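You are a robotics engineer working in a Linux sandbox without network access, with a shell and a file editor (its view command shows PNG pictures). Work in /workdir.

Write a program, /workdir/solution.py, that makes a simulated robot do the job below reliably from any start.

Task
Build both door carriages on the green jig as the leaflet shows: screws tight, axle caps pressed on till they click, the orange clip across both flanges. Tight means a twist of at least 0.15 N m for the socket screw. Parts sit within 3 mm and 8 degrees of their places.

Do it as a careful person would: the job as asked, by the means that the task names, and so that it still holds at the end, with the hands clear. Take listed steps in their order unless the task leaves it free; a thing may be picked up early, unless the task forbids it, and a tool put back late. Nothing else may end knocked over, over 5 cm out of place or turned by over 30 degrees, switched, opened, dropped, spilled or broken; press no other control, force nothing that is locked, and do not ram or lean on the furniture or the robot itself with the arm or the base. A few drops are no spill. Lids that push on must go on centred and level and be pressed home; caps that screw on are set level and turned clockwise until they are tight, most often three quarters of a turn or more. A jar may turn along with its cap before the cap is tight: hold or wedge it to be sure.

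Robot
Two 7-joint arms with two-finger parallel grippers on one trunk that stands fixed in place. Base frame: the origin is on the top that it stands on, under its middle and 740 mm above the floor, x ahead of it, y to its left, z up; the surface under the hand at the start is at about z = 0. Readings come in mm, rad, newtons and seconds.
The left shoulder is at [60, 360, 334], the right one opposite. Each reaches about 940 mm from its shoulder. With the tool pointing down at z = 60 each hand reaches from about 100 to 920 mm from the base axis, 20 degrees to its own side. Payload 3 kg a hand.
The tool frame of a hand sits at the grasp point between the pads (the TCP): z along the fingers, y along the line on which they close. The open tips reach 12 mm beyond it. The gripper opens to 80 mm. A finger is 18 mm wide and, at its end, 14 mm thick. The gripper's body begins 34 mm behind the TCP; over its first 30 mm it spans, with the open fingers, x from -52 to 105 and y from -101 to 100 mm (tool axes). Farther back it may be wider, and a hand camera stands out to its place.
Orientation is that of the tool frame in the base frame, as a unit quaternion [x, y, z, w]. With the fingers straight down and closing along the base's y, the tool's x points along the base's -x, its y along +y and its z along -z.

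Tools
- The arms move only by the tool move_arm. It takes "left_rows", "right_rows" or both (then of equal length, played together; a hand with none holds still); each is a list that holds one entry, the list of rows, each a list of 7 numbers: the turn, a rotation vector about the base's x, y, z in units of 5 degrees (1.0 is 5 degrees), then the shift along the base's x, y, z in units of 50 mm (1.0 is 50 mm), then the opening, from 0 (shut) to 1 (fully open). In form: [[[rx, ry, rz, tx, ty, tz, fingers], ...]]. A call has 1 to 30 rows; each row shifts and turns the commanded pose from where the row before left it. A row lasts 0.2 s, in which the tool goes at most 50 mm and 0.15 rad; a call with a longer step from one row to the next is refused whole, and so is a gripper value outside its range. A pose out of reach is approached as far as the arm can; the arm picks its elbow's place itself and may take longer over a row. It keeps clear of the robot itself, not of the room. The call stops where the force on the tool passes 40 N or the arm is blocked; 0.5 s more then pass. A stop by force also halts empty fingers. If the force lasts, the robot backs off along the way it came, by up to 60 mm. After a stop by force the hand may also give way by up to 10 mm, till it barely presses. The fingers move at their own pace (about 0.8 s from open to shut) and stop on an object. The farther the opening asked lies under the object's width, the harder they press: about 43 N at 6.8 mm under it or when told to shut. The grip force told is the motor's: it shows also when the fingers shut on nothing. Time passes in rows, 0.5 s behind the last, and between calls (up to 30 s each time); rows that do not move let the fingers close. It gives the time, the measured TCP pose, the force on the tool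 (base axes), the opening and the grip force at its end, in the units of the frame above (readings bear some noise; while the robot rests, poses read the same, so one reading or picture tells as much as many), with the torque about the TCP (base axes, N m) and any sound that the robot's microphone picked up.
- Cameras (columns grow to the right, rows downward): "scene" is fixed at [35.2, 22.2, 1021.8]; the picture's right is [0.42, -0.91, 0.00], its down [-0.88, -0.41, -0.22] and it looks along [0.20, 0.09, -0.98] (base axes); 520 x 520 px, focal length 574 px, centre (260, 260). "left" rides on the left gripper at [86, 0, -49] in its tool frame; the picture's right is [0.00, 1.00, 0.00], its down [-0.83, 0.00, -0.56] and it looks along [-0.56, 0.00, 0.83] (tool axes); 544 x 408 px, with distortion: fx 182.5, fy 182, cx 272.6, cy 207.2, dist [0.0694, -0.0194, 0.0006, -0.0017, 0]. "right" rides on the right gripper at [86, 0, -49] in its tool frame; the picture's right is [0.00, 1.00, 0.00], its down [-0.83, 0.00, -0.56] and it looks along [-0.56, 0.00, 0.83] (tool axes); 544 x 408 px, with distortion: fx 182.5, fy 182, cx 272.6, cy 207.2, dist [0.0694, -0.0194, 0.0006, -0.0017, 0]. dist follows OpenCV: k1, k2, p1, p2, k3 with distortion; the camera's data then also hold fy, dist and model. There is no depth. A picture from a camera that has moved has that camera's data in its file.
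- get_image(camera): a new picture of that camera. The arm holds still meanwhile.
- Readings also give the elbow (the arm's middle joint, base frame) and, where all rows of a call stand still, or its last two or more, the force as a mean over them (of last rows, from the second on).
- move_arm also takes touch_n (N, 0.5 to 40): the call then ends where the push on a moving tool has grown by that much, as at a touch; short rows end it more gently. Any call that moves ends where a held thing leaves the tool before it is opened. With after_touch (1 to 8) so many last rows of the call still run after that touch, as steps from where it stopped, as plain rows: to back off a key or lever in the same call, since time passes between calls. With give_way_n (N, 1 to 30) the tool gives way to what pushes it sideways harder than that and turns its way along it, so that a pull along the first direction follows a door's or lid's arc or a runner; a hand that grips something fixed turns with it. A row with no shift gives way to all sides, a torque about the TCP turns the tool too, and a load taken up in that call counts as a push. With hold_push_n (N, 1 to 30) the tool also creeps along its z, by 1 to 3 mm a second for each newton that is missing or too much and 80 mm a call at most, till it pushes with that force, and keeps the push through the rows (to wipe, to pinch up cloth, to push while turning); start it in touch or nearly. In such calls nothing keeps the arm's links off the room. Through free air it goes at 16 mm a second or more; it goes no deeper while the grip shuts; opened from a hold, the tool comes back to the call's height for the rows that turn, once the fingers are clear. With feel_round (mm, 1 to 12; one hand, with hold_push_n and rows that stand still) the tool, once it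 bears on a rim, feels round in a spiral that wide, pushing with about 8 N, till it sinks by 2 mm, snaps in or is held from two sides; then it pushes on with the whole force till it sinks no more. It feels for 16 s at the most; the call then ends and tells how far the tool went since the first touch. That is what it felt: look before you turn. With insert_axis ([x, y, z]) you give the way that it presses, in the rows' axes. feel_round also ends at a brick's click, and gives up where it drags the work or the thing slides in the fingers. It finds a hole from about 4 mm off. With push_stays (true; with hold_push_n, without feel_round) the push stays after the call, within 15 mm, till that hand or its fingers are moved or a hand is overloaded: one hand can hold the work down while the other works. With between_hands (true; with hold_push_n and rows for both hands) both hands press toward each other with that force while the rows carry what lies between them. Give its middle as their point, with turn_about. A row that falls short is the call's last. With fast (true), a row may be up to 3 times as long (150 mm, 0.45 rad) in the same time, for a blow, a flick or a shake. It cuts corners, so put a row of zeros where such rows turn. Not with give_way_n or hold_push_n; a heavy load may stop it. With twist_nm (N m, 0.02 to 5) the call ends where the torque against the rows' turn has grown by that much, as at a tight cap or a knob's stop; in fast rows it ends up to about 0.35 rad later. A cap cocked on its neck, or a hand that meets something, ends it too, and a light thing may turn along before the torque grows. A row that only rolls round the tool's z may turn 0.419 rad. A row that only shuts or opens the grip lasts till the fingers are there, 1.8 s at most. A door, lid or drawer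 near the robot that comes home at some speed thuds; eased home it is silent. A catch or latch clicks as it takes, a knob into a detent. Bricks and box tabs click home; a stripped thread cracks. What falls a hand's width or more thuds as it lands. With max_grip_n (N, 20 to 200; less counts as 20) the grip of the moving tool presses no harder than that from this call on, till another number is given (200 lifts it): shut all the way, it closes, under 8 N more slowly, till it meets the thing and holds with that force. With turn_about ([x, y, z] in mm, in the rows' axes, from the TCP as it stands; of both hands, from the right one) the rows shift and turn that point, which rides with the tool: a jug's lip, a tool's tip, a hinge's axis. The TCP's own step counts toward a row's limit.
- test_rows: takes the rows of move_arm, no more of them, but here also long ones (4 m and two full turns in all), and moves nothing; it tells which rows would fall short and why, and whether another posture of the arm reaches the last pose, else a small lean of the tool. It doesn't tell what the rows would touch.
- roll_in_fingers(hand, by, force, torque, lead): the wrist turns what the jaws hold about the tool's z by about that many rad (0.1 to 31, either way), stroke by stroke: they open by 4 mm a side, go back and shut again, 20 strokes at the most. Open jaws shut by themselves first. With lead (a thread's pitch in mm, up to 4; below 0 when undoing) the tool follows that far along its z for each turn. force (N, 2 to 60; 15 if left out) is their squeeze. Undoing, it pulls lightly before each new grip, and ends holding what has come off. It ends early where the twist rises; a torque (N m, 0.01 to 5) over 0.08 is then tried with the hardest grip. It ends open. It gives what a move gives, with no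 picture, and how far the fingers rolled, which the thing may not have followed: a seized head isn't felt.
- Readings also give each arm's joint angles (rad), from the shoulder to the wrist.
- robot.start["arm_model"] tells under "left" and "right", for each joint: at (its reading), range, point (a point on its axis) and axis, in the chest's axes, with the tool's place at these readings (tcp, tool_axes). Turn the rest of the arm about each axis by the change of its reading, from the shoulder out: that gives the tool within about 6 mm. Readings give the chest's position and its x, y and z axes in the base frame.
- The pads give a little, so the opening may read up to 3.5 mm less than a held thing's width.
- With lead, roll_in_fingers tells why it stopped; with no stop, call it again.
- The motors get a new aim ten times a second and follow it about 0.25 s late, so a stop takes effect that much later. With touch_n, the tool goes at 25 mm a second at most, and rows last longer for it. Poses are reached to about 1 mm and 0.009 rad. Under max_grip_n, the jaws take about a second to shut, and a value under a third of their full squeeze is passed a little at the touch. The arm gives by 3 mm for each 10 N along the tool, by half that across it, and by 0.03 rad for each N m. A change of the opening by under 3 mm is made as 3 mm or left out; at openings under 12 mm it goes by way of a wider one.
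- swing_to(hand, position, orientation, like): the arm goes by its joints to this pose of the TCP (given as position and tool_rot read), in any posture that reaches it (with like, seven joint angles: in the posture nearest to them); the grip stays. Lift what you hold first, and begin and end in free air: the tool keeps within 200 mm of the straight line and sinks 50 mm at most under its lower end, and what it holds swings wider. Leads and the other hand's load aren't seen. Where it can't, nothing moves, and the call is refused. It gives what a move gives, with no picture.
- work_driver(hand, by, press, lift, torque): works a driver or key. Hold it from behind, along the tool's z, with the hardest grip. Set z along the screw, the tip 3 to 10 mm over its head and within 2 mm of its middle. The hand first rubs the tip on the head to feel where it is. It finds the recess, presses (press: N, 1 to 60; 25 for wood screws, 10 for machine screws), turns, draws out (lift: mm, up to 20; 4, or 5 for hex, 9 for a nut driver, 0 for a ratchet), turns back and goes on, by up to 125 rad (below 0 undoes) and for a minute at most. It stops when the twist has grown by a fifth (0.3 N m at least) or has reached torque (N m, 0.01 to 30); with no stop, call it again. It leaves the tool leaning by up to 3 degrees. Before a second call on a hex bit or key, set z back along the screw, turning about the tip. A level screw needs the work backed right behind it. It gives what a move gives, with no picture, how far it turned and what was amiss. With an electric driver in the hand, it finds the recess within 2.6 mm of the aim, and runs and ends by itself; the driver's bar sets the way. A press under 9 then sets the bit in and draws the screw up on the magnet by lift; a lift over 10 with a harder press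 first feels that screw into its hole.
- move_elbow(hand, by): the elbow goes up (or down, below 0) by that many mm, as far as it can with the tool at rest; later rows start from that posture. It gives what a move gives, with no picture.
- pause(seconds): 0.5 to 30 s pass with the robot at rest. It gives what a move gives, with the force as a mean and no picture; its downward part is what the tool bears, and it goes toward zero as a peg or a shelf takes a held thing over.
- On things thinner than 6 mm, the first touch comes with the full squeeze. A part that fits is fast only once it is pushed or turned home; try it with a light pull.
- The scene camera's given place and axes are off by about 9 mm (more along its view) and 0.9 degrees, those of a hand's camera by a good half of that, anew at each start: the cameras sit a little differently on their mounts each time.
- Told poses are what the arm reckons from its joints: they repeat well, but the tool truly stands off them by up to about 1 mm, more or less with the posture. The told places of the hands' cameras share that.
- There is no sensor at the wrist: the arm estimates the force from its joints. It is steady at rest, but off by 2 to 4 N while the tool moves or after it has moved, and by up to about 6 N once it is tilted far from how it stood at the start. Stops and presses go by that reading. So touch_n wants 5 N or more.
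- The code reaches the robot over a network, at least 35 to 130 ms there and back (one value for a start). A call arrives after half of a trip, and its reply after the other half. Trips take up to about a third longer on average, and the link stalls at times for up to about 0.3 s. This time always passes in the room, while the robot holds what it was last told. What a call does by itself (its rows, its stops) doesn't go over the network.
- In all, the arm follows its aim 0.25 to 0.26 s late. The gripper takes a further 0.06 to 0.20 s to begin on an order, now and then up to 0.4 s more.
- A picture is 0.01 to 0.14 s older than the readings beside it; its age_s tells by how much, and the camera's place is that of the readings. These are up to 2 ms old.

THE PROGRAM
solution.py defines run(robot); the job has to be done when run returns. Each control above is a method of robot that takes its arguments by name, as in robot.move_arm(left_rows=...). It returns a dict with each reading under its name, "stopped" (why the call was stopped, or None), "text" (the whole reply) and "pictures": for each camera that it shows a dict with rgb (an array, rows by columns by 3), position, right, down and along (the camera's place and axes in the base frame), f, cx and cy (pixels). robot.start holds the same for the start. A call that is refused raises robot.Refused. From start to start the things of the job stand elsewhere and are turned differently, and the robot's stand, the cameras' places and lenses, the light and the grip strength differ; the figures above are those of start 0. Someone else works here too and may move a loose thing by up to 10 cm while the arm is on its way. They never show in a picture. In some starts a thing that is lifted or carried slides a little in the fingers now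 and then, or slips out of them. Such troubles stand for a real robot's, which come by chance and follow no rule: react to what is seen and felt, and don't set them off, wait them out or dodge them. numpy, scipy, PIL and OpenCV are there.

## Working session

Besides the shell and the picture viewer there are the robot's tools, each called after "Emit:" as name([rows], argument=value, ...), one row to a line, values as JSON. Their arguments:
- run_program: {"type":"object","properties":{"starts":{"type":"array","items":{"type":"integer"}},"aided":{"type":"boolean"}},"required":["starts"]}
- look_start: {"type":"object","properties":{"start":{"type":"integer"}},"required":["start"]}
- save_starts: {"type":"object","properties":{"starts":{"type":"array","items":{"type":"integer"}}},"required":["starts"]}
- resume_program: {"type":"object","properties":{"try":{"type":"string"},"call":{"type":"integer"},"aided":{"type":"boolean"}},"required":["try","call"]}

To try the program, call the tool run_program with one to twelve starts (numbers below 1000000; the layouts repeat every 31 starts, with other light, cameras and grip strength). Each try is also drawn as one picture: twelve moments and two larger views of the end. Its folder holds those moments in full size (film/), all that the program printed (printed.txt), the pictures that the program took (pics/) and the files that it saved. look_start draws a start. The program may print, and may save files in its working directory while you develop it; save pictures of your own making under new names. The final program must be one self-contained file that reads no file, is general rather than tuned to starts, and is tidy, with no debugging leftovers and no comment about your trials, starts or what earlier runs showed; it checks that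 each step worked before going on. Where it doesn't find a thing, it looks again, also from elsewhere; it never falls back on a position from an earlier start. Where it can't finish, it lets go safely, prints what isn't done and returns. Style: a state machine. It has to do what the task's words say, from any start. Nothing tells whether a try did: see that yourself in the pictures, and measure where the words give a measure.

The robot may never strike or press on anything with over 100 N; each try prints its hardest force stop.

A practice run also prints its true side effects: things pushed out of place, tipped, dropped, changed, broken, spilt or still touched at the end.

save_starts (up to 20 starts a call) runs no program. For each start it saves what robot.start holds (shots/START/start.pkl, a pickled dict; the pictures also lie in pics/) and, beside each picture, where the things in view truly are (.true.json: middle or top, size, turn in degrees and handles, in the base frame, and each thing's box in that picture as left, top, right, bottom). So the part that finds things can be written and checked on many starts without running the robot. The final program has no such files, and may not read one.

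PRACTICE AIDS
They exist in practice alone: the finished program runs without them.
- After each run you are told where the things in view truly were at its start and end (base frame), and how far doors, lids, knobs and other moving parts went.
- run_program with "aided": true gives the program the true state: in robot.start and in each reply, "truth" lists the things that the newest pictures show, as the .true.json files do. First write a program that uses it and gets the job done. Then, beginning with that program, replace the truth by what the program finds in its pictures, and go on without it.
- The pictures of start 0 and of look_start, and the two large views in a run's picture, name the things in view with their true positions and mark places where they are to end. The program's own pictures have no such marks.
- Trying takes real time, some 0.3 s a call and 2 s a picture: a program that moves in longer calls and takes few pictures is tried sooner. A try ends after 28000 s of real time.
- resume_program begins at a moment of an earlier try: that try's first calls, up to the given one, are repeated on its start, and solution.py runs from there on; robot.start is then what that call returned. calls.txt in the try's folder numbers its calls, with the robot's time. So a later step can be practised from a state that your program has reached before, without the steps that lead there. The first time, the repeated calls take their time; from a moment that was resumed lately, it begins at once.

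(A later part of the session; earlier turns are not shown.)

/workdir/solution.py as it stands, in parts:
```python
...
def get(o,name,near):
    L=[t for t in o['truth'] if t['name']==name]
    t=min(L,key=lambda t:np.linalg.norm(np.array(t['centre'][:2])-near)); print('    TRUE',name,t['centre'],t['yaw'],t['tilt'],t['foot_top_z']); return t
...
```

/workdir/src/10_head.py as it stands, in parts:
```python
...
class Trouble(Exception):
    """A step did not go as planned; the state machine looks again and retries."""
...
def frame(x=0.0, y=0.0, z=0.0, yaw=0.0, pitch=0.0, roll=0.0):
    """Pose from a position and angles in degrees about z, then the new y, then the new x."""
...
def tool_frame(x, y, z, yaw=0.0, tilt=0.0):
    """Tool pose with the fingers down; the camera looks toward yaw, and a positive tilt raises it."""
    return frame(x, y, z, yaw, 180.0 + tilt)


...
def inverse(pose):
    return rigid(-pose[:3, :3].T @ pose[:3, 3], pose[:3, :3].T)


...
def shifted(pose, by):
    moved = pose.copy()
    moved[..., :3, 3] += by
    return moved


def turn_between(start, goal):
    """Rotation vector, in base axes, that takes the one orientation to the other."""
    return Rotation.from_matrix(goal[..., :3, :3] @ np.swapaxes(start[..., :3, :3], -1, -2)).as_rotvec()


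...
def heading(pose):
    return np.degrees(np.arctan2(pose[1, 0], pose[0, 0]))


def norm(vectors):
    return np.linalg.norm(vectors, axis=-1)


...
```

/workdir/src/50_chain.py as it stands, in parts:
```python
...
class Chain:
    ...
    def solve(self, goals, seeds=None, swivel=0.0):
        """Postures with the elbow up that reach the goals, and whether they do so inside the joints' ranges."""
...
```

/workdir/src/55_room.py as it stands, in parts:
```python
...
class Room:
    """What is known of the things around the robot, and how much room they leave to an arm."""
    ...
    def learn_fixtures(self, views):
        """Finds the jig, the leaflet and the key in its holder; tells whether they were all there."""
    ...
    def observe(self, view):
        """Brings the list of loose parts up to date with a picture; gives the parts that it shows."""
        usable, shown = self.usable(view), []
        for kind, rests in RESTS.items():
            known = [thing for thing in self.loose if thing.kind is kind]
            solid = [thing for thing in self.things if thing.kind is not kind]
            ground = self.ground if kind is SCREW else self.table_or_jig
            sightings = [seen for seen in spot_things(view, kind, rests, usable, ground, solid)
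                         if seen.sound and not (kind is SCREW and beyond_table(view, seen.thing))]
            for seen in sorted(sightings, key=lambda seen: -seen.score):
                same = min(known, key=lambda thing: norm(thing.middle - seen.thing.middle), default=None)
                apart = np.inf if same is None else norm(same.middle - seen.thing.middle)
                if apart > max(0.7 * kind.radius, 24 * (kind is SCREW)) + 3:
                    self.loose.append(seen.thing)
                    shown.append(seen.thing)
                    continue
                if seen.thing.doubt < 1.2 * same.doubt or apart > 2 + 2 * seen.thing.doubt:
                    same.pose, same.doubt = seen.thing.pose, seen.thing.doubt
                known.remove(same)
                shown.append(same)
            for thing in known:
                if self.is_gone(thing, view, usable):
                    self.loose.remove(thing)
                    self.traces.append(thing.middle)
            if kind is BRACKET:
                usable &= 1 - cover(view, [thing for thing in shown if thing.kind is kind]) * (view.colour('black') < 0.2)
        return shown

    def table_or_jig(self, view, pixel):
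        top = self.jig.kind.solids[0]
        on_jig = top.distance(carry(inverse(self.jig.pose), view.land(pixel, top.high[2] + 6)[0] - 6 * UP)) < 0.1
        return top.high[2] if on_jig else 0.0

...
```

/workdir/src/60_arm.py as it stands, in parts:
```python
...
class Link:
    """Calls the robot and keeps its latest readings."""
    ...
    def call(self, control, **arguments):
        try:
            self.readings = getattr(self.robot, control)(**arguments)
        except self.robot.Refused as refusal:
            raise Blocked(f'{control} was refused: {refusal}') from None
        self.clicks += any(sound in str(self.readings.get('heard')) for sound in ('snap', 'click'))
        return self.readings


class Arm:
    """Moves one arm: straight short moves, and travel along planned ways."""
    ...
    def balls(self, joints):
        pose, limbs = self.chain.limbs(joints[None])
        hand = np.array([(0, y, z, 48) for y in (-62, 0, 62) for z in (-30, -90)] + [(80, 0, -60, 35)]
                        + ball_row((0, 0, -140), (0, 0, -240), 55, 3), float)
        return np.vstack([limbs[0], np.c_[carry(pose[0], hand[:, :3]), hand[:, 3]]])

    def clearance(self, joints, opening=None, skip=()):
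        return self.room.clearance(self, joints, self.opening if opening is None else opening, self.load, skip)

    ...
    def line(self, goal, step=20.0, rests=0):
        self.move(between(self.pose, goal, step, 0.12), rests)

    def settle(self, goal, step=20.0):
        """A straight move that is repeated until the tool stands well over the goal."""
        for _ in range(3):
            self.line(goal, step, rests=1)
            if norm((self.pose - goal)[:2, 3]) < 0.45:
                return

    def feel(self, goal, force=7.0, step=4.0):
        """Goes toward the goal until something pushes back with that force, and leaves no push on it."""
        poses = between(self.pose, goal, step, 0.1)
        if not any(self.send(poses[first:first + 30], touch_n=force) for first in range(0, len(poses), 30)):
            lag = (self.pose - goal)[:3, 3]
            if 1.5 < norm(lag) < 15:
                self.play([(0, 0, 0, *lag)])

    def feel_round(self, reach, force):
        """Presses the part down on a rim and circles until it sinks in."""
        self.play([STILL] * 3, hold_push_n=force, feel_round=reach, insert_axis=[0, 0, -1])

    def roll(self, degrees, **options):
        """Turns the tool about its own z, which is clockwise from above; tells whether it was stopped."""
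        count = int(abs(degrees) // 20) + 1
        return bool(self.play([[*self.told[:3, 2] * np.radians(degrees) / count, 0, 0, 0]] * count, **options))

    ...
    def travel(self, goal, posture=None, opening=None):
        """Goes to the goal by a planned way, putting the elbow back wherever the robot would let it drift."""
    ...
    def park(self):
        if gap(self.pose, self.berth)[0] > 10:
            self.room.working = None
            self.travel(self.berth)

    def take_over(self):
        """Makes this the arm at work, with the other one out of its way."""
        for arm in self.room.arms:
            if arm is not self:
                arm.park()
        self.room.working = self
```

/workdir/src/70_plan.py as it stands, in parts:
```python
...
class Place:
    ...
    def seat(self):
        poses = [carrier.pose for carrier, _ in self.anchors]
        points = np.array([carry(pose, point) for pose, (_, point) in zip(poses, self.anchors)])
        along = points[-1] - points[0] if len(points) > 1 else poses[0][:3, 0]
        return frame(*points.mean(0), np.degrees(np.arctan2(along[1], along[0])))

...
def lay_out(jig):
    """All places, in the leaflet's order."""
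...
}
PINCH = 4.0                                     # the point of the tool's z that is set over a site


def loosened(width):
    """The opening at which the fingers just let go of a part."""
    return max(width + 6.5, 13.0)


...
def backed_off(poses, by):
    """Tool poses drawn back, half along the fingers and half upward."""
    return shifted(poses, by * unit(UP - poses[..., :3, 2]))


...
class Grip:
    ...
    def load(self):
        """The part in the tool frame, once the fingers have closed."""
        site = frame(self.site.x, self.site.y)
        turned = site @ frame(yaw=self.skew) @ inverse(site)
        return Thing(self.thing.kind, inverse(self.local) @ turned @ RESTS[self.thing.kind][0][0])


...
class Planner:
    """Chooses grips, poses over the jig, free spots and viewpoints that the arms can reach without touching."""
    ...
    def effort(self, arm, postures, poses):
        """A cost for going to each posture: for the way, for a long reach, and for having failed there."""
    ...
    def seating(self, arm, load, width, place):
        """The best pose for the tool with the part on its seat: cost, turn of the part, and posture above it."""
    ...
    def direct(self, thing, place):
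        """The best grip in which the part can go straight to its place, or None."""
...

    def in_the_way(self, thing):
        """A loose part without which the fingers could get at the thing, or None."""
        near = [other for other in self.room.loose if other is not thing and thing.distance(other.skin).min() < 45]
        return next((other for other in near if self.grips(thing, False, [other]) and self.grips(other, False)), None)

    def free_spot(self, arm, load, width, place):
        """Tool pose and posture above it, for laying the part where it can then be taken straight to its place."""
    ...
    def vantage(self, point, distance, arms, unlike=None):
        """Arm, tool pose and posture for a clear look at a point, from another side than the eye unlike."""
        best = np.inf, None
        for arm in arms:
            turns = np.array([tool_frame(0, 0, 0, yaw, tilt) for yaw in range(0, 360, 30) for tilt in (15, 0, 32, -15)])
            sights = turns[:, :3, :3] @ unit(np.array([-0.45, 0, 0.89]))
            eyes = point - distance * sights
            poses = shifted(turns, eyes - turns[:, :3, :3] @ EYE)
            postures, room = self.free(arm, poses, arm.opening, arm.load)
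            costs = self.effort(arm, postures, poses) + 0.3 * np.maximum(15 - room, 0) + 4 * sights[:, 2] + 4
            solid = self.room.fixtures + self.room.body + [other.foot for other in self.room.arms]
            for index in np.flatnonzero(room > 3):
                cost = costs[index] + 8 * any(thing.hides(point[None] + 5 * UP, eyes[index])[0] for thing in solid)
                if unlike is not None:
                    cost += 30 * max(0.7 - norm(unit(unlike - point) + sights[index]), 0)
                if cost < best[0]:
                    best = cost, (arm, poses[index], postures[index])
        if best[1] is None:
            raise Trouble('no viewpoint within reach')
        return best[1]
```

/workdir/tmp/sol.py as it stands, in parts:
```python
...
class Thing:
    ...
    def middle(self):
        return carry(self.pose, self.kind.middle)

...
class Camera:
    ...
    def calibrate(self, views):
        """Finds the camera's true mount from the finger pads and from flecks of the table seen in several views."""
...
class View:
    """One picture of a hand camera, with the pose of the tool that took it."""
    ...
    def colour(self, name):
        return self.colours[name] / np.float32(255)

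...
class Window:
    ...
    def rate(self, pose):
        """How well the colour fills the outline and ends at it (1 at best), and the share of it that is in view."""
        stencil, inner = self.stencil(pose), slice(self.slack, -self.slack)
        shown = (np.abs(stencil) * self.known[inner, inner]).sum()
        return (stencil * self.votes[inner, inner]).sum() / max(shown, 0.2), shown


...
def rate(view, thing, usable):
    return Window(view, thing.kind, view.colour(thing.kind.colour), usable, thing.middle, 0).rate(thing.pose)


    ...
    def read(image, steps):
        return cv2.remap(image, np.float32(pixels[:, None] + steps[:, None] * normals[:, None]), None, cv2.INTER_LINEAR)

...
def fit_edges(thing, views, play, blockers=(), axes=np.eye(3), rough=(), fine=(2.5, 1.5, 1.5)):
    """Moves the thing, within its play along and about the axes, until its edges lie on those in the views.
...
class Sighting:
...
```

```bash
cd /workdir; python - <<'E'
p='/workdir/src/60_arm.py'; s=open(p).read()
s=s.replace('''        self.clicks += any(sound in str(self.readings.get('heard')) for sound in ('snap', 'click'))
''','''        heard = self.readings['text'].partition('heard:')[2]
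        self.clicks += 'snap' in heard or 'click' in heard
''')
open(p,'w').write(s)
p='/workdir/src/55_room.py'; s=open(p).read()
s=s.replace('''                    same.pose, same.doubt = seen.thing.pose, seen.thing.doubt
''','''                    alike = [seen.thing.pose @ frame(yaw=yaw) for yaw in range(0, 360, kind.period or 360)]
                    same.pose, same.doubt = min(alike, key=lambda pose: gap(pose, same.pose)[1]), seen.thing.doubt
''')
s=s.replace('''    def table_or_jig(self''','''    def refit(self, thing, view, play, rough=(), axes=np.eye(3)):
        """The thing's pose in a close view, and how well the view bears out its edges and its colour."""
        held = [Thing(arm.load.kind, view.tool @ arm.load.pose) for arm in self.arms if arm.load]
        blockers = [other for other in self.things + held if other is not thing and gap(other.pose, thing.pose)[0] > 0.01]
        pose, support = fit_edges(thing, [view], play, blockers, axes, rough)
        return Sighting(Thing(thing.kind, pose), *rate(view, Thing(thing.kind, pose), view.open), support)

    def table_or_jig(self''')
open(p,'w').write(s)
p='/workdir/src/70_plan.py'; s=open(p).read()
s=s.replace('''    def in_the_way(self, thing):''','''    def fetch(self, parts, place):
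        """The best grip on one of the parts, and whether that part can go straight to the place in it."""
        grips = [grip for grip in (self.direct(part, place) for part in parts) if grip]
        if grips:
            return min(grips, key=lambda grip: grip.cost), True
        grips = [grip for part in parts for grip in self.grips(part, False)[:1]]
        grips = grips or [self.grips(other, False)[0] for other in map(self.in_the_way, parts) if other]
        return min(grips, key=lambda grip: grip.cost, default=None), False

    def will_be_stranded(self, thing, places):
        """Whether the parts that go on before it would leave no room to take this one."""
        fitted, last = self.room.fitted, max(k for k, place in enumerate(places) if place.kind is thing.kind)
        self.room.fitted = [Thing(place.kind, place.pose) for place in places[:last]]
        stranded = not self.grips(thing, True) and not self.grips(thing, False)
        self.room.fitted = fitted
        return stranded

    def wrench(self, screw, block):
        """Arm, tool pose and posture above it, for turning the screw with the finger tips."""
        options = []
        for arm, flip in itertools.product(self.room.arms, (90, -90)):
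            pose = tool_frame(*screw[:2, 3], block[2, 3] + 30.5, heading(block) + flip)
            poses = np.array([pose @ frame(z=-up, yaw=turn) for up in (35, 0) for turn in (0, -STROKE / 2, STROKE / 2)])
            postures, fine = arm.chain.solve(poses)
            postures, fine = arm.chain.solve(poses, postures[[0] * len(poses)])
            if fine.all():
                tight = np.maximum(6 - self.room.clearance(arm, postures[:3], 19), 0).max()
                options.append((self.effort(arm, postures[:1], poses[:1])[0] + tight, arm, pose, postures[0]))
        if not options:
            raise Trouble('the screw is out of reach')
        return min(options, key=lambda option: option[0])[1:]

    def in_the_way(self, thing):''')
s=s.replace('''PINCH = 4.0                                     # the point of the tool's z that is set over a site
''','''PINCH = 4.0                                     # the point of the tool's z that is set over a site
STROKE = 72.0                                   # degrees that the fingers can turn a screw between flange and block
''')
open(p,'w').write(s)
E
cat > src/90_job.py <<'E'

# --------------------------------------------------------------------------------------- state machine

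TOUR = [                        # x, y, z, yaw and tilt of the right tool for the survey; the left one mirrors them
    (270, -560, 190, -45, 25), (380, -590, 200, -20, 0), (420, -380, 200, 0, 0), (330, -290, 190, 15, 25),
    (400, -200, 140, -50, 5), (400, -80, 200, 0, 0), (360, -60, 135, 170, 0), (330, -110, 130, 85, 0),
    (160, -100, 190, 65, 25), (290, 50, 180, 110, 20)]
SETTLED = np.array([1.5, 1.5, 0.01, 1e-4, 1e-4, 0.015])    # play of a thing whose place is known well
GRIPPED = np.array([2.0, 0.4, 0.01, 1e-4, 1e-4, 0.01])     # play of a part on the table between shut fingers
STEADY = np.array([0.5, 0.4, 0.3, 0.002, 0.004, 0.003])    # play of a carried part, in tool axes
SLID = np.array([2.5, 0.4, 4.0, 0.002, 0.1, 0.003])        # the same if it has slid in the fingers
TWIST = 0.23                    # N m at which a screw counts as tight
MOST_SETBACKS = 14              # for one place


class State(Enum):
    SURVEY = auto()             # calibrate the cameras and find everything
    CHOOSE = auto()             # decide which part to take next, and how
    SEARCH = auto()             # look for a part that is missing
    APPROACH = auto()           # go above the part and look at it closely
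    PICK = auto()               # take it
    STAGE = auto()              # lay it down where it can be taken in a better grip
    CARRY = auto()              # bring it above its place
    FIT = auto()                # lower it by touch and let go
    CHECK = auto()              # see that it sits in its place
    TIGHTEN = auto()            # turn a screw till it is tight
    REVIEW = auto()             # look over the finished work
    RECOVER = auto()            # get clear after trouble
    FINISH = auto()             # take the hands away and report
    END = auto()


class Job:
    """Each state has a method of its name, which gives the next state or raises Trouble."""

    def __init__(self, robot):
        self.link, self.room = Link(robot), Room()
        self.arms = [Arm(self.link, self.room, side) for side in ('right', 'left')]
        self.planner = Planner(self.room)
        self.arm = self.arms[0]
        self.places, self.place = [], None
        self.grip, self.direct, self.turn = None, False, 0.0
        self.views = {arm: [] for arm in self.arms}
        self.vetted = set()                     # loose parts that are known to stay within reach
        self.setbacks, self.trouble = Counter(), None
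        self.sweeps = 0

    def step(self, state):
        try:
            return getattr(self, state.name.lower())()
        except Trouble as trouble:
            self.trouble = trouble
            self.setbacks[self.place] += 1
            if state is State.FINISH:
                return State.END
            return State.FINISH if self.setbacks[self.place] > MOST_SETBACKS else State.RECOVER

    def use(self, arm):
        for self.arm in sorted(self.arms, key=lambda other: other is arm):
            if self.arm is not arm:
                self.arm.park()
        self.room.working = arm

    def survey(self):
        for self.arm in self.arms:
            x, _, z = self.arm.pose[:3, 3]
            if x > 435:
                self.arm.line(shifted(self.arm.pose, [430 - x, 0, max(310 - z, 0)]), 40)
        stray = 25 * self.setbacks[None]
        for arm in self.arms:
            self.use(arm)
            self.views[arm] = []
            for x, y, z, yaw, tilt in TOUR:
                try:
                    arm.travel(tool_frame(x, y * arm.sign, z + stray / 2, yaw * arm.sign + stray, tilt), opening=80)
                except Blocked:
                    continue
                self.views[arm].append(arm.look())
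            if len(self.views[arm]) < 5:
                raise Trouble(f'the {arm.side} camera could not be shown around')
            arm.camera.calibrate(self.views[arm])
        views = [view for arm in self.arms for view in self.views.pop(arm)]
        if not self.room.learn_fixtures(views):
            raise Trouble('the jig, the leaflet or the key was not found')
        while views:
            self.room.observe(views.pop(0))
        self.places = lay_out(self.room.jig)
        return State.CHOOSE

    def missing(self):
        """Kinds of which fewer parts are known than are still needed."""
        needed = Counter(place.kind for place in self.places if not place.part)
        return needed - Counter(thing.kind for thing in self.room.loose)

    def choose(self):
        self.place = next((place for place in self.places if not place.done), None)
        if self.place is None:
            return State.REVIEW
        if self.place.part:
            return State.TIGHTEN
        parts = [thing for thing in self.room.loose if thing.kind is self.place.kind]
        if not self.missing():
            self.room.traces.clear()
        if self.room.traces or not parts:
            return State.SEARCH
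        for thing in [thing for thing in self.room.loose if thing not in self.vetted]:
            on_jig = thing.middle[2] > 15 and self.room.jig.distance(thing.skin).min() < 25
            if on_jig or self.planner.will_be_stranded(thing, self.places):
                self.grip, self.direct = self.planner.fetch([thing], self.place_for(thing.kind))
                self.direct &= thing.kind is self.place.kind
                if self.grip:
                    return State.APPROACH
            self.vetted.add(thing)
        self.grip, self.direct = self.planner.fetch(parts, self.place)
        if self.grip is None:
            raise Trouble(f'no way to take a {self.place.kind.name}')
        return State.APPROACH

    def place_for(self, kind):
        places = [place for place in self.places if place.kind is kind]
        return next((place for place in places if not place.part), places[-1])

    def search(self):
        if not self.room.traces:
            self.sweeps += 1
            if self.sweeps > 3:
                self.trouble = Trouble(f'no {self.place.kind.name} was found')
                return State.FINISH
            shift = 45 * (self.sweeps - 2)
            self.room.traces = [np.array([x + shift, y, 0.0]) for y in range(-660, 661, 165) for x in (90, 280, 470)]
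        spot = min(self.room.traces, key=lambda trace: norm(trace - self.arm.pose[:3, 3]))
        self.room.traces = [trace for trace in self.room.traces if norm(trace - spot) > 30]
        view = self.look_at(spot, 240)
        if view:
            self.room.observe(view)
        return State.CHOOSE

    def look_at(self, point, distance, unlike=None):
        """A picture of a point by the arm that gets there best; None if neither does."""
        vantage = self.planner.vantage(point, distance, self.arms, unlike)
        if vantage:
            self.use(vantage[0])
            self.arm.travel(*vantage[1:], opening=80)
            return self.arm.look()

    def approach(self):
        grip, planned = self.grip, self.grip.pose
        self.use(grip.arm)
        self.planner.spoilt.append(grip.hover)
        self.arm.travel(grip.hover, grip.posture, grip.opening)
        view = self.arm.look()
        shown = grip.thing in self.room.observe(view)
        if grip.thing not in self.room.loose:
            self.planner.spoilt.pop()
            return State.CHOOSE
        seen = self.room.refit(grip.thing, view, ON_TOP, rough=(6, 3))
        if not (shown or seen.outline > 0.45 and seen.support > 0.3):
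            self.room.loose.remove(grip.thing)
            self.room.traces.append(grip.thing.middle)
            raise Trouble(f'the {grip.thing.kind.name} is not where it was')
        grip.thing.pose = seen.thing.pose
        distance, angle = gap(planned, grip.pose)
        if distance > 3 or angle > 6:
            self.planner.spoilt.pop()
            self.vetted.discard(grip.thing)
            return State.CHOOSE
        return State.PICK

    def pick(self):
        arm, grip, goal = self.arm, self.grip, self.grip.pose
        name = grip.thing.kind.name
        arm.settle(backed_off(goal, 24))
        arm.feel(goal, 9)
        if gap(arm.pose, goal)[0] > 2.5:
            raise Trouble(f'the fingers met something on their way to the {name}')
        arm.grip(0)
        if not max(grip.site.width - 4, 1.5) < arm.opening < grip.site.width + 1.5:
            raise Trouble(f'the fingers did not close on the {name}')
        across = arm.pose[:3, 1]
        lying = shifted(goal @ grip.load.pose, across * (across @ (arm.pose - goal)[:3, 3]))
        self.room.loose.remove(grip.thing)
        level = np.c_[np.cross(across, UP), across, UP]
        seen = self.room.refit(Thing(grip.thing.kind, lying), arm.look(), GRIPPED, rough=(3,), axes=level)
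        arm.load = Thing(grip.thing.kind, inverse(arm.pose) @ (seen.thing.pose if seen.support > 0.3 else lying))
        self.planner.spoilt.pop()
        arm.line(backed_off(arm.pose, 55), 14)
        return State.CARRY if self.direct else State.STAGE

    def measure_load(self, view):
        """Updates how the part sits in the fingers."""
        held = Thing(self.arm.load.kind, view.tool @ self.arm.load.pose)
        steady = self.room.refit(held, view, STEADY, axes=view.tool[:3, :3])
        slid = self.room.refit(held, view, SLID, rough=(10, 6, 3), axes=view.tool[:3, :3])
        best = slid if slid.support > steady.support + 0.08 else steady
        if best.support > 0.25:
            self.arm.load.pose = inverse(view.tool) @ best.thing.pose

    def stage(self):
        arm, width = self.arm, self.grip.site.width
        self.setbacks[self.place] += 0.5
        self.measure_load(arm.look())
        pose, posture = self.planner.free_spot(arm, arm.load, width, self.place_for(arm.load.kind))
        arm.travel(backed_off(pose, 45), posture)
        arm.line(backed_off(pose, 12))
        arm.feel(pose, 6, step=2)
        self.room.loose.append(Thing(arm.load.kind, pose @ arm.load.pose, doubt=3))
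        arm.grip(loosened(width) + 6)
        arm.line(backed_off(arm.pose, 45), 14)
        return State.CHOOSE

    def over_seat(self, height):
        """The tool pose that holds the part so far above its seat."""
        return shifted(self.place.seat @ frame(yaw=self.turn) @ inverse(self.arm.load.pose), height * UP)

    def above_seat(self):
        """How far the part still is above its seat."""
        return (self.arm.pose - self.over_seat(0))[2, 3]

    def line_up(self):
        """Measures the part and what is to carry it in one picture, and sets the one right over the other."""
        view = self.arm.look()
        self.measure_load(view)
        for carrier in {carrier for carrier, _ in self.place.anchors}:
            seen = self.room.refit(carrier.part, view, SETTLED)
            if seen.support > 0.3:
                carrier.part.pose = seen.thing.pose
        self.arm.settle(self.over_seat(self.place.entry + 4), 12)

    def carry(self):
        arm = self.arm
        cost, self.turn, posture = self.planner.seating(arm, arm.load, self.grip.site.width, self.place)
        if not np.isfinite(cost):
            return State.STAGE
        arm.travel(self.over_seat(self.place.hover), posture)
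        self.line_up()
        return State.FIT

    def fit(self):
        arm, place, clicks = self.arm, self.place, self.link.clicks
        self.line_up()

        def lower(height, force, step):
            arm.feel(shifted(arm.pose, (height - self.above_seat()) * UP), force, step)

        if place.kind is CAP:
            lower(0, 7, 2)
            lower(-7, 30, 1)
            if self.link.clicks == clicks:
                arm.feel_round(3, 25)
            if self.link.clicks == clicks:
                raise Trouble(f'the {place.name} did not click')
        else:
            for _ in range(2):
                lower(place.drop - 1, 7, 2)
                if self.above_seat() < place.drop + 3:
                    break
                arm.feel_round(4, 8)
            if self.above_seat() > place.drop + 3:
                raise Trouble(f'the {place.name} did not go down')
            if place.kind is CLIP:
                lower(-4, 12, 1)
        arm.grip(loosened(self.grip.site.width))
        arm.line(backed_off(arm.pose, 40), 10, rests=1)
        return State.CHECK

    def check(self):
        place = self.place
        seen = self.room.refit(Thing(place.kind, place.seat), self.arm.look(), SETTLED)
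        if seen.support < 0.2 or gap(seen.thing.pose, place.seat)[0] > 2.8:
            self.room.traces.append(place.seat[:3, 3])
            raise Trouble(f'the {place.name} does not sit in its place')
        place.part, place.done = seen.thing, place.kind is not SCREW
        self.room.fitted.append(place.part)
        return State.CHOOSE

    def tighten(self):
        place, block = self.place, self.place.anchors[0][0].part
        arm, pose, posture = self.planner.wrench(place.seat, block.pose)
        self.use(arm)
        arm.travel(shifted(pose, 35 * UP), posture, opening=19)
        seen = self.room.refit(place.part, arm.look(), SETTLED)
        pose[:2, 3] = (seen.thing.pose if seen.support > 0.3 else place.seat)[:2, 3]
        start = pose @ frame(yaw=-STROKE / 2)
        arm.settle(shifted(start, 14 * UP))
        arm.feel(start, 9)
        stops = 0
        for stroke in range(34):
            if gap(arm.pose, start)[0] > 2.5:
                raise Trouble('the fingers did not get down around the screw')
            arm.grip(0)
            if not 9 < arm.opening < 14:
                raise Trouble('the fingers did not close on the screw')
            stops = stops + 1 if arm.roll(STROKE, twist_nm=TWIST if stroke < 24 else 0.17) else 0
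            arm.grip(19)
            if stops == 3:
                break
            arm.roll(-np.degrees(turn_between(start, arm.pose) @ start[:3, 2]))
            if gap(arm.pose, start)[0] > 1:
                arm.line(start)
        arm.line(shifted(arm.pose, 35 * UP), rests=1)
        sunk = Thing(SCREW, shifted(place.seat, -4 * UP))
        seen = self.room.refit(sunk, arm.look(), SETTLED)
        if stops < 3:
            raise Trouble(f'the {place.name} did not get tight')
        place.part.pose, place.done = sunk.pose, True
        return State.CHOOSE

    def review(self):
        return State.FINISH

    def recover(self):
        arm = self.arm
        if not arm.load:
            arm.grip(max(arm.opening + 7, 20))
        if arm.pose[2, 3] < 90:
            arm.line(backed_off(arm.pose, 50), 12)
        if not self.places:
            return State.SURVEY
        if arm.load:
            return State.CARRY if self.direct and self.setbacks[self.place] % 3 else State.STAGE
        return State.CHOOSE

    def finish(self):
        undone = [place.name for place in self.places if not place.done] if self.places else ['everything']
        print(f'Not done: {", ".join(undone)} ({self.trouble}).' if undone else 'Both carriages are built.')
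        for arm in self.arms:
            arm.park()
        return State.END


def run(robot):
    job, state = Job(robot), State.SURVEY
    while state is not State.END:
        state = job.step(state)
E
python - <<'E'
p='/workdir/src/60_arm.py'; s=open(p).read()
s=s[:s.index('''
    def take_over(self):''')]
open(p,'w').write(s)
p='/workdir/src/70_plan.py'; s=open(p).read()
s=s.replace('''        if best[1] is None:
            raise Trouble('no viewpoint within reach')
''','')
s=s.replace('''from another side than the eye unlike."""''','''from another side than the eye unlike; or None."""''')
open(p,'w').write(s)
E
cat > dev/spy.py <<'E'


# ---- development spy (not part of the final program)
import pickle, time, os, sys, traceback
LOGF = open('log.txt', 'w', buffering=1); REC = []; CTX = {'state': None, 'job': None, 'truth': []}
def say(*a): print(*a, file=LOGF)
def r1(v): return np.round(np.array(v, float), 1).tolist()
NAMES = {'bracket': 'roller bracket', 'block': 'anti-jump block', 'wheel': 'door wheel', 'clip': 'pair clip', 'cap': 'axle cap', 'screw': 'socket screw', 'jig': 'jig'}
def true_of(th):
    c = [t for t in CTX['truth'] if t['name'] == NAMES.get(th.kind.name)]
    if not c: return ''
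    t = min(c, key=lambda t: norm(np.array(t['centre']) - th.middle))
    return f"TRUE d={r1(np.array(t['centre']) - th.middle)} yaw={t['yaw']} tilt={t['tilt']}"
_call = Link.call
def call(s, control, **k):
    t = time.time()
    try: r = _call(s, control, **k)
    except Blocked as e: say('      REFUSED', e); raise
    side = k.get('hand') or ('left' if 'left_rows' in k else 'right'); rows = k.get(side + '_rows', [[]])[0]
    o = {a: b for a, b in k.items() if not a.endswith('_rows') and a not in ('hand', 'like', 'orientation', 'position', 'insert_axis')}
    extra = [l[:150] for l in r['text'].split('\n') if not l.startswith(('left', 'right', 'chest', 'clock', 'stops so', 'hardest press'))]
    CTX['n'] = CTX.get('n', 0) + 1
    say(f"      #{CTX['n']} {r['clock']:.1f} {control[:5]} {side[0]} n={len(rows)} {o or ''} at {r[side + '_position']} F{r[side + '_wrist_force']} op {r[side + '_opening']} {extra or ''}")
    CTX['text'] = r['text']
    return r
Link.call = call
def look(s):
    o = s.link.robot.get_image(camera=s.side); CTX['truth'] = o.get('truth', []); CTX['n'] = CTX.get('n', 0) + 1
    others = np.vstack([arm.balls(arm.joints) for arm in s.room.arms if arm is not s])
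    v = View(s.camera, o['pictures'][s.side], s.told, s.opening, others); j = CTX['job']
    REC.append(dict(n=CTX['n'], state=CTX['state'], side=s.side, told=s.told, opening=s.opening, others=others, truth=CTX['truth'], pic={a: b for a, b in o['pictures'][s.side].items() if a != 'rgb'},
        png=cv2.imencode('.png', np.asarray(o['pictures'][s.side]['rgb']))[1], place=j.place and j.place.name, load=s.load and (s.load.kind.name, s.load.pose.copy()), joints=[a.joints for a in j.arms],
        loose=[(t.kind.name, t.pose.copy(), t.doubt) for t in j.room.loose], fitted=[(p.name, p.part.pose.copy()) for p in j.places if p.part], jig=j.room.jig and j.room.jig.pose.copy()))
    say(f"      #{CTX['n']} look {s.side[0]} [{len(REC) - 1}]")
    return v
Arm.look = look
_refit = Room.refit
def refit(s, thing, view, play, *a, **k):
    seen = _refit(s, thing, view, play, *a, **k); nm = [n for n, v in globals().items() if v is play]
    say(f"    refit {thing.kind.name} {nm} moved {r1(seen.thing.middle - thing.middle)} turn {r1(np.degrees(turn_between(thing.pose, seen.thing.pose)))} sup {seen.support:.2f} out {seen.outline:.2f} shown {seen.shown:.2f} -> {r1(seen.thing.middle)} {heading(seen.thing.pose):.1f}", true_of(seen.thing))
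    return seen
Room.refit = refit
_step = Job.step
def step(s, state):
    CTX['state'], CTX['job'] = state.name, s; t = time.process_time(); old = s.trouble
    say(f"== {state.name} {s.place and s.place.name} #{CTX.get('n', 0)}")
    new = _step(s, state)
    if s.trouble is not old: say('  !! TROUBLE', s.trouble); CTX.setdefault('troubles', []).append(f"#{CTX['n']} {state.name} {s.place and s.place.kind.name}: {str(s.trouble)[:70]}")
    if state is State.SURVEY: say('  loose', [(t.kind.name, r1(t.middle), round(float(t.doubt), 1)) for t in s.room.loose], 'missing', {k.name: n for k, n in s.missing().items()})
    if state is State.CHOOSE and new is State.APPROACH:
        g = s.grip; say(f"  grip {g.thing.kind.name} {r1(g.thing.middle)} {g.arm.side} direct={s.direct} yaw {heading(g.pose @ frame(pitch=180)):.0f} tilt {np.degrees(np.arcsin(g.pose[2, 0])):.0f} skew {g.skew} site {g.site.x},{g.site.y} op {g.opening} cost {g.cost:.1f} cpu {time.process_time() - t:.1f}")
    CTX.setdefault('count', Counter())[state.name] += 1
    return new
Job.step = step
_run = run
def run(robot):
    t = time.time()
    try: _run(robot)
    except Exception: say(traceback.format_exc()); print(traceback.format_exc()[-700:])
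    j = CTX['job']
    pickle.dump(dict(rec=REC, start={k: v for k, v in robot.start.items() if k != 'pictures'}, cams={a.side: a.camera.__dict__ for a in j.arms}, fixtures=[(t.kind.name, t.pose) for t in j.room.fixtures]), open('rec.pkl', 'wb'))
    c = CTX['count']
    print(f"clock {j.link.readings['clock']:.0f} real {time.time() - t:.0f} cpu {time.process_time():.0f} calls {CTX['n']} stage {c['STAGE']} search {c['SEARCH']} approach {c['APPROACH']}")
    for x in CTX.get('troubles', [])[:8]: print(x)
E
cat > dev/build.sh <<'E'
#!/bin/bash
cd /workdir; cat src/*.py > solution.py; [ "$1" = final ] || cat dev/spy.py >> solution.py; python -c "import ast;ast.parse(open('solution.py').read())" && wc -l solution.py
E
chmod +x dev/build.sh; dev/build.sh; python -m pyflakes solution.py 2>/dev/null | head
```

```text
1902 solution.py
```

Emit:
run_program(starts=[3,6], aided=true)

```text
start 3: the program ran to its end; ended at 1310 s after 949 calls; force stops 0; side effects: none; picture: runs/025_start3/film.png
truly, at the start (base frame, mm): roller bracket middle [271.0, 306.0, 13.0], turned -5.0 degrees; anti-jump block middle [128.0, -44.0, 11.0], turned -135.0 degrees; door wheel middle [423.0, 398.0, 6.0], turned 143.0 degrees; door wheel middle [437.0, 91.0, 6.0], turned 32.0 degrees; roller bracket middle [446.0, 278.0, 13.0], turned -46.0 degrees; anti-jump block middle [415.0, -464.0, 11.0], turned -36.0 degrees; door wheel middle [334.0, 188.0, 6.0], turned -24.0 degrees; pair clip middle [426.0, -161.0, 9.0], turned -160.0 degrees; socket screw middle [438.0, -309.0, 5.0], turned -40.0 degrees; axle cap middle [339.0, -271.0, 6.0], turned -40.0 degrees; axle cap middle [156.0, -106.0, 6.0], turned 70.0 degrees; socket screw middle [392.0, -286.0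, 5.0], turned -60.0 degrees; axle cap middle [174.0, -451.0, 6.0], turned -117.0 degrees; axle cap middle [372.0, -222.0, 6.0], turned -171.0 degrees; leaflet middle [600.0, -51.0, 133.0], turned -91.0 degrees; hex key middle [333.0, -472.0, 54.0], turned -94.0 degrees
truly, at the end (base frame, mm): roller bracket middle [266.0, -95.0, 31.0], turned -90.0 degrees; anti-jump block middle [273.0, -95.0, 33.0], turned -90.0 degrees; door wheel middle [282.0, -58.0, 30.0], turned 35.0 degrees; door wheel middle [282.0, 19.0, 30.0], turned -32.0 degrees; roller bracket middle [266.0, 55.0, 31.0], turned -90.0 degrees; anti-jump block middle [273.0, 55.0, 33.0], turned -90.0 degrees; door wheel middle [281.0, 93.0, 30.0], turned 37.0 degrees; door wheel middle [282.0, -132.0, 30.0], turned -75.0 degrees; pair clip middle [235.0, -20.0, 42.0], turned 89.0 degrees; socket screw middle [260.0, -95.0, 31.0], turned -27.0 degrees; axle cap middle [282.0, 18.0, 43.0], turned -20.0 degrees; axle cap middle [282.0, -58.0, 43.0], turned 11.0 degrees; socket screw middle [260.0, 55.0, 31.0], turned -36.0 degrees; axle cap middle [282.0, -132.0, 43.0], turned -73.0 degrees; axle cap middle [282.0, 92.0, 43.0], turned -167.0 degrees; hex key middle [333.0, -472.0, 54.0], turned -94.0 degrees
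Both carriages are built.
clock 1310 real 1894 cpu 67 calls 949 stage 23 search 5 approach 46
#116 STAGE block: the part left the fingers
#709 CARRY wheel: the part left the fingers
#723 CARRY wheel: the part left the fingers
#759 CARRY wheel: the part left the fingers
#824 FIT cap: the cap on the right axle of the left bracket did not click
#836 FIT cap: the cap on the right axle of the left bracket did not click

start 6: the program ran to its end; ended at 931 s after 633 calls; force stops 1, the hardest at 40 N; side effects: roll cap3 is still touched; picture: runs/025_start6/film.png
truly, at the start (base frame, mm): roller bracket middle [172.0, 183.0, 13.0], turned 119.0 degrees; anti-jump block middle [439.0, 176.0, 11.0], turned -99.0 degrees; door wheel middle [494.0, 413.0, 6.0], turned 77.0 degrees; door wheel middle [294.0, 385.0, 6.0], turned 66.0 degrees; roller bracket middle [210.0, 602.0, 13.0], turned -169.0 degrees; anti-jump block middle [425.0, 18.0, 11.0], turned -130.0 degrees; door wheel middle [465.0, 285.0, 6.0], turned -113.0 degrees; door wheel middle [340.0, 642.0, 6.0], turned -175.0 degrees; pair clip middle [230.0, -139.0, 9.0], turned -19.0 degrees; socket screw middle [200.0, -265.0, 5.0], turned -21.0 degrees; axle cap middle [86.0, -89.0, 6.0], turned -65.0 degrees; axle cap middle [355.0, -64.0, 6.0], turned 64.0 degrees; socket screw middle [494.0, -103.0, 5.0], turned -122.0 degrees; axle cap middle [171.0, -33.0, 6.0], turned 48.0 degrees; axle cap middle [267.0, -251.0, 6.0], turned 65.0 degrees; leaflet middle [641.0, 115.0, 133.0], turned -92.0 degrees
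truly, at the end (base frame, mm): roller bracket middle [317.0, 255.0, 31.0], turned -90.0 degrees; anti-jump block middle [324.0, 104.0, 33.0], turned -89.0 degrees; door wheel middle [332.0, 141.0, 30.0], turned 60.0 degrees; door wheel middle [332.0, 67.0, 30.0], turned -25.0 degrees; roller bracket middle [317.0, 105.0, 31.0], turned -90.0 degrees; anti-jump block middle [324.0, 255.0, 33.0], turned -89.0 degrees; door wheel middle [332.0, 292.0, 30.0], turned -58.0 degrees; door wheel middle [332.0, 218.0, 30.0], turned 46.0 degrees; pair clip middle [230.0, -139.0, 9.0], turned -19.0 degrees; socket screw middle [310.0, 255.0, 31.0], turned -27.0 degrees; axle cap middle [86.0, -89.0, 6.0], turned -65.0 degrees; axle cap middle [332.0, 292.0, 43.0], turned 107.0 degrees; socket screw middle [310.0, 105.0, 31.0], turned -13.0 degrees; axle cap middle [332.0, 218.0, 43.0], turned 107.0 degrees; axle cap middle [245.0, 656.0, 270.0], turned -102.0 degrees
Not done: cap on the left axle of the right bracket, cap on the right axle of the right bracket, clip (no free spot for the cap).
clock 931 real 1353 cpu 42 calls 633 stage 14 search 0 approach 20
#611 FIT cap: the cap on the left axle of the right bracket did not click
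#621 FIT cap: the cap on the left axle of the right bracket did not click
#623 STAGE cap: no free spot for the cap
#624 STAGE cap: no free spot for the cap
#625 STAGE cap: no free spot for the cap
#626 STAGE cap: no free spot for the cap
#627 STAGE cap: no free spot for the cap
#628 STAGE cap: no free spot for the cap
```

```bash
cd /workdir; grep -E "^==|grip |TROUBLE|loose" runs/025_start3/log.txt | grep -vE "== (APPROACH|PICK|CHOOSE|FIT|CHECK)" | cut -c1-170 | head -130
```

```text
== SURVEY None #0
  loose [('cap', [173.8, -450.9, 5.1], 1.9), ('cap', [371.4, -222.7, 5.1], 0.8), ('cap', [339.1, -271.1, 5.1], 1.3), ('screw', [437.7, -309.4, 5.4], 1.8), ('screw', [392.
  grip bracket [447.5, 278.7, 13.0] left direct=True yaw -47 tilt 0 skew 0 site 0,-31.5 op 19.0 cost 0.8 cpu 5.1
== CARRY left bracket #58
  grip bracket [271.5, 305.0, 13.0] right direct=True yaw 176 tilt 11 skew 0 site 26,-31.5 op 19.0 cost 9.8 cpu 0.1
== SEARCH right bracket #76
  grip bracket [305.8, 358.6, 13.0] left direct=True yaw -2 tilt 11 skew 0 site 26,-31.5 op 19.0 cost 8.7 cpu 0.2
== CARRY right bracket #91
  grip block [414.7, -464.5, 11.0] right direct=True yaw 54 tilt 11 skew 0 site 0,0 op 37.0 cost 7.8 cpu 0.1
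== CARRY block on the left bracket #113
== STAGE block on the left bracket #113
  !! TROUBLE the part left the fingers
== RECOVER block on the left bracket #116
== SEARCH block on the left bracket #118
  grip block [410.4, -58.3, 11.0] right direct=True yaw 121 tilt 11 skew 0 site 0,0 op 37.0 cost 2.9 cpu 0.4
== CARRY block on the left bracket #129
== STAGE block on the left bracket #129
  grip block [410.0, -40.7, 11.0] right direct=True yaw 120 tilt 11 skew 0 site 0,0 op 37.0 cost 2.8 cpu 0.4
== CARRY block on the left bracket #144
== STAGE block on the left bracket #144
  grip block [410.0, -40.7, 11.0] right direct=True yaw 120 tilt 11 skew 0 site 0,0 op 37.0 cost 2.8 cpu 0.4
== CARRY block on the left bracket #158
== STAGE block on the left bracket #158
  grip block [410.0, -20.7, 11.0] right direct=True yaw 120 tilt 11 skew 0 site 0,0 op 37.0 cost 2.8 cpu 0.5
== CARRY block on the left bracket #171
== STAGE block on the left bracket #171
  grip block [410.0, -20.7, 11.0] right direct=True yaw 120 tilt 11 skew 0 site 0,0 op 37.0 cost 2.8 cpu 0.5
== CARRY block on the left bracket #186
== STAGE block on the left bracket #186
  grip block [410.0, -20.7, 11.0] right direct=True yaw 120 tilt 11 skew 0 site 0,0 op 37.0 cost 2.8 cpu 0.4
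== CARRY block on the left bracket #199
== STAGE block on the left bracket #199
  grip block [410.0, -20.7, 11.0] right direct=True yaw 120 tilt 11 skew 0 site 0,0 op 37.0 cost 2.8 cpu 0.4
== CARRY block on the left bracket #213
== STAGE block on the left bracket #213
  grip block [410.0, -20.7, 11.0] right direct=True yaw 120 tilt 11 skew 0 site 0,0 op 37.0 cost 2.8 cpu 0.4
== CARRY block on the left bracket #227
== STAGE block on the left bracket #227
  grip block [410.0, -20.7, 11.0] right direct=True yaw 120 tilt 11 skew 0 site 0,0 op 37.0 cost 2.8 cpu 0.4
== CARRY block on the left bracket #241
== STAGE block on the left bracket #241
  grip block [410.0, -20.7, 11.0] right direct=True yaw 120 tilt 11 skew 0 site 0,0 op 37.0 cost 2.8 cpu 0.4
== CARRY block on the left bracket #255
== STAGE block on the left bracket #255
  grip block [410.0, -20.7, 11.0] right direct=True yaw 120 tilt 11 skew 0 site 0,0 op 37.0 cost 2.8 cpu 0.4
== CARRY block on the left bracket #269
== STAGE block on the left bracket #269
  grip block [410.0, -20.7, 11.0] right direct=True yaw 120 tilt 11 skew 0 site 0,0 op 37.0 cost 2.8 cpu 0.4
== CARRY block on the left bracket #284
== STAGE block on the left bracket #284
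  grip block [410.0, -20.7, 11.0] right direct=True yaw 120 tilt 11 skew 0 site 0,0 op 37.0 cost 2.8 cpu 0.5
== CARRY block on the left bracket #297
== STAGE block on the left bracket #297
  grip block [410.0, -20.7, 11.0] right direct=True yaw 120 tilt 11 skew 0 site 0,0 op 37.0 cost 2.8 cpu 0.4
== CARRY block on the left bracket #312
== STAGE block on the left bracket #312
  grip block [410.0, -20.7, 11.0] right direct=True yaw 120 tilt 11 skew 0 site 0,0 op 37.0 cost 2.8 cpu 0.5
== CARRY block on the left bracket #325
== STAGE block on the left bracket #325
  grip block [410.0, -20.7, 11.0] right direct=True yaw 120 tilt 11 skew 0 site 0,0 op 37.0 cost 2.8 cpu 0.5
== CARRY block on the left bracket #338
== STAGE block on the left bracket #338
  grip block [410.0, -20.7, 11.0] right direct=True yaw 120 tilt 11 skew 0 site 0,0 op 37.0 cost 2.8 cpu 0.4
== CARRY block on the left bracket #351
== STAGE block on the left bracket #351
  grip block [410.0, -20.7, 11.0] right direct=True yaw 120 tilt 11 skew 0 site 0,0 op 37.0 cost 2.8 cpu 0.5
  grip block [412.6, -23.4, 11.0] right direct=True yaw 120 tilt 11 skew 0 site 0,0 op 37.0 cost 2.8 cpu 0.5
== CARRY block on the left bracket #366
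== STAGE block on the left bracket #366
  grip block [410.0, -20.7, 11.0] right direct=True yaw 120 tilt 11 skew 0 site 0,0 op 37.0 cost 2.8 cpu 0.5
  grip block [412.2, -23.6, 11.0] right direct=True yaw 120 tilt 11 skew 0 site 0,0 op 37.0 cost 2.8 cpu 0.5
== CARRY block on the left bracket #383
  grip block [128.9, -44.3, 11.0] right direct=True yaw 135 tilt 0 skew 0 site 0,14 op 37.0 cost 9.1 cpu 0.1
== CARRY block on the right bracket #403
  grip screw [392.3, -286.6, 5.4] right direct=False yaw 177 tilt 0 skew 0 site 21.6,0 op 28.0 cost 0.3 cpu 1.9
== STAGE screw in the block on the left bracket #421
  grip screw [390.0, -20.7, 5.4] left direct=True yaw -120 tilt 41 skew 0 site 21.6,0 op 28.0 cost 7.6 cpu 0.1
== CARRY screw in the block on the left bracket #438
== TIGHTEN screw in the block on the left bracket #450
  grip screw [438.3, -309.5, 5.4] right direct=False yaw 15 tilt -0 skew 0 site 21.6,0 op 28.0 cost 2.3 cpu 0.9
== STAGE screw in the block on the right bracket #538
  grip screw [390.0, -20.7, 5.4] left direct=True yaw -120 tilt 41 skew 0 site 21.6,0 op 28.0 cost 7.7 cpu 0.1
== CARRY screw in the block on the right bracket #557
== TIGHTEN screw in the block on the right bracket #572
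  grip wheel [334.7, 187.4, 5.8] left direct=True yaw -150 tilt 0 skew 0 site 0,0 op 49.0 cost 0.6 cpu 1.2
== CARRY wheel on the left axle of the left bracket #670
  grip wheel [437.5, 90.6, 5.8] left direct=True yaw -29 tilt -0 skew 0 site 0,0 op 49.0 cost 0.5 cpu 0.8
== CARRY wheel on the right axle of the left bracket #690
  grip wheel [423.5, 398.0, 5.8] left direct=True yaw -45 tilt 0 skew 0 site 0,0 op 49.0 cost 0.7 cpu 0.5
== CARRY wheel on the left axle of the right bracket #708
  !! TROUBLE the part left the fingers
== RECOVER wheel on the left axle of the right bracket #709
== SEARCH wheel on the left axle of the right bracket #711
  grip wheel [406.1, 90.6, 5.8] left direct=True yaw -75 tilt -0 skew 0 site 0,0 op 49.0 cost 0.5 cpu 1.1
== CARRY wheel on the left axle of the right bracket #722
  !! TROUBLE the part left the fingers
== RECOVER wheel on the left axle of the right bracket #723
== SEARCH wheel on the left axle of the right bracket #725
  grip wheel [381.8, -36.1, 5.8] left direct=True yaw -105 tilt -0 skew 0 site 0,0 op 49.0 cost 0.5 cpu 1.1
== CARRY wheel on the left axle of the right bracket #736
  grip wheel [260.9, 551.8, 5.8] left direct=True yaw 30 tilt 11 skew 0 site 0,0 op 49.0 cost 3.3 cpu 0.2
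== CARRY wheel on the right axle of the right bracket #756
  !! TROUBLE the part left the fingers
== RECOVER wheel on the right axle of the right bracket #759
== SEARCH wheel on the right axle of the right bracket #760
  grip wheel [472.6, 238.3, 5.8] left direct=True yaw -15 tilt -0 skew 0 site 0,0 op 49.0 cost 0.8 cpu 0.5
== CARRY wheel on the right axle of the right bracket #771
  grip cap [371.6, -222.9, 5.1] left direct=True yaw -90 tilt 0 skew 0 site 0,0 op 31.0 cost 0.6 cpu 1.2
== CARRY cap on the left axle of the left bracket #794
  grip cap [339.0, -271.6, 5.1] left direct=True yaw -105 tilt -0 skew 0 site 0,0 op 31.0 cost 1.5 cpu 0.7
== CARRY cap on the right axle of the left bracket #815
  !! TROUBLE the cap on the right axle of the left bracket did not click
== RECOVER cap on the right axle of the left bracket #824
== CARRY cap on the right axle of the left bracket #825
  !! TROUBLE the cap on the right axle of the left bracket did not click
== RECOVER cap on the right axle of the left bracket #836
== CARRY cap on the right axle of the left bracket #837
== STAGE cap on the right axle of the left bracket #837
  grip cap [390.0, -0.7, 5.1] left direct=True yaw -75 tilt -0 skew 0 site 0,0 op 31.0 cost 0.2 cpu 1.3
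  grip cap [385.4, 3.5, 5.1] left direct=True yaw -75 tilt -0 skew 0 site 0,0 op 31.0 cost 0.2 cpu 1.3
== CARRY cap on the right axle of the left bracket #853
  grip cap [156.6, -106.3, 5.1] left direct=True yaw -30 tilt -0 skew 0 site 0,0 op 31.0 cost 2.6 cpu 0.3
== CARRY cap on the left axle of the right bracket #872
  grip cap [173.8, -450.9, 5.1] right direct=False yaw -75 tilt 45 skew 0 site 0,0 op 31.0 cost 14.7 cpu 0.3
== STAGE cap on the right axle of the right bracket #893
  grip cap [230.0, -260.7, 5.1] left direct=True yaw -105 tilt -0 skew 0 site 0,0 op 31.0 cost 4.0 cpu 0.4
  grip cap [231.0, -260.1, 5.1] left direct=True yaw -105 tilt -0 skew 0 site 0,0 op 31.0 cost 0.2 cpu 0.4
== CARRY cap on the right axle of the right bracket #913
  grip clip [426.6, -161.4, 8.8] left direct=True yaw 20 tilt -0 skew 0 site 0,0 op 29.0 cost 0.6 cpu 0.2
== CARRY clip #934
```

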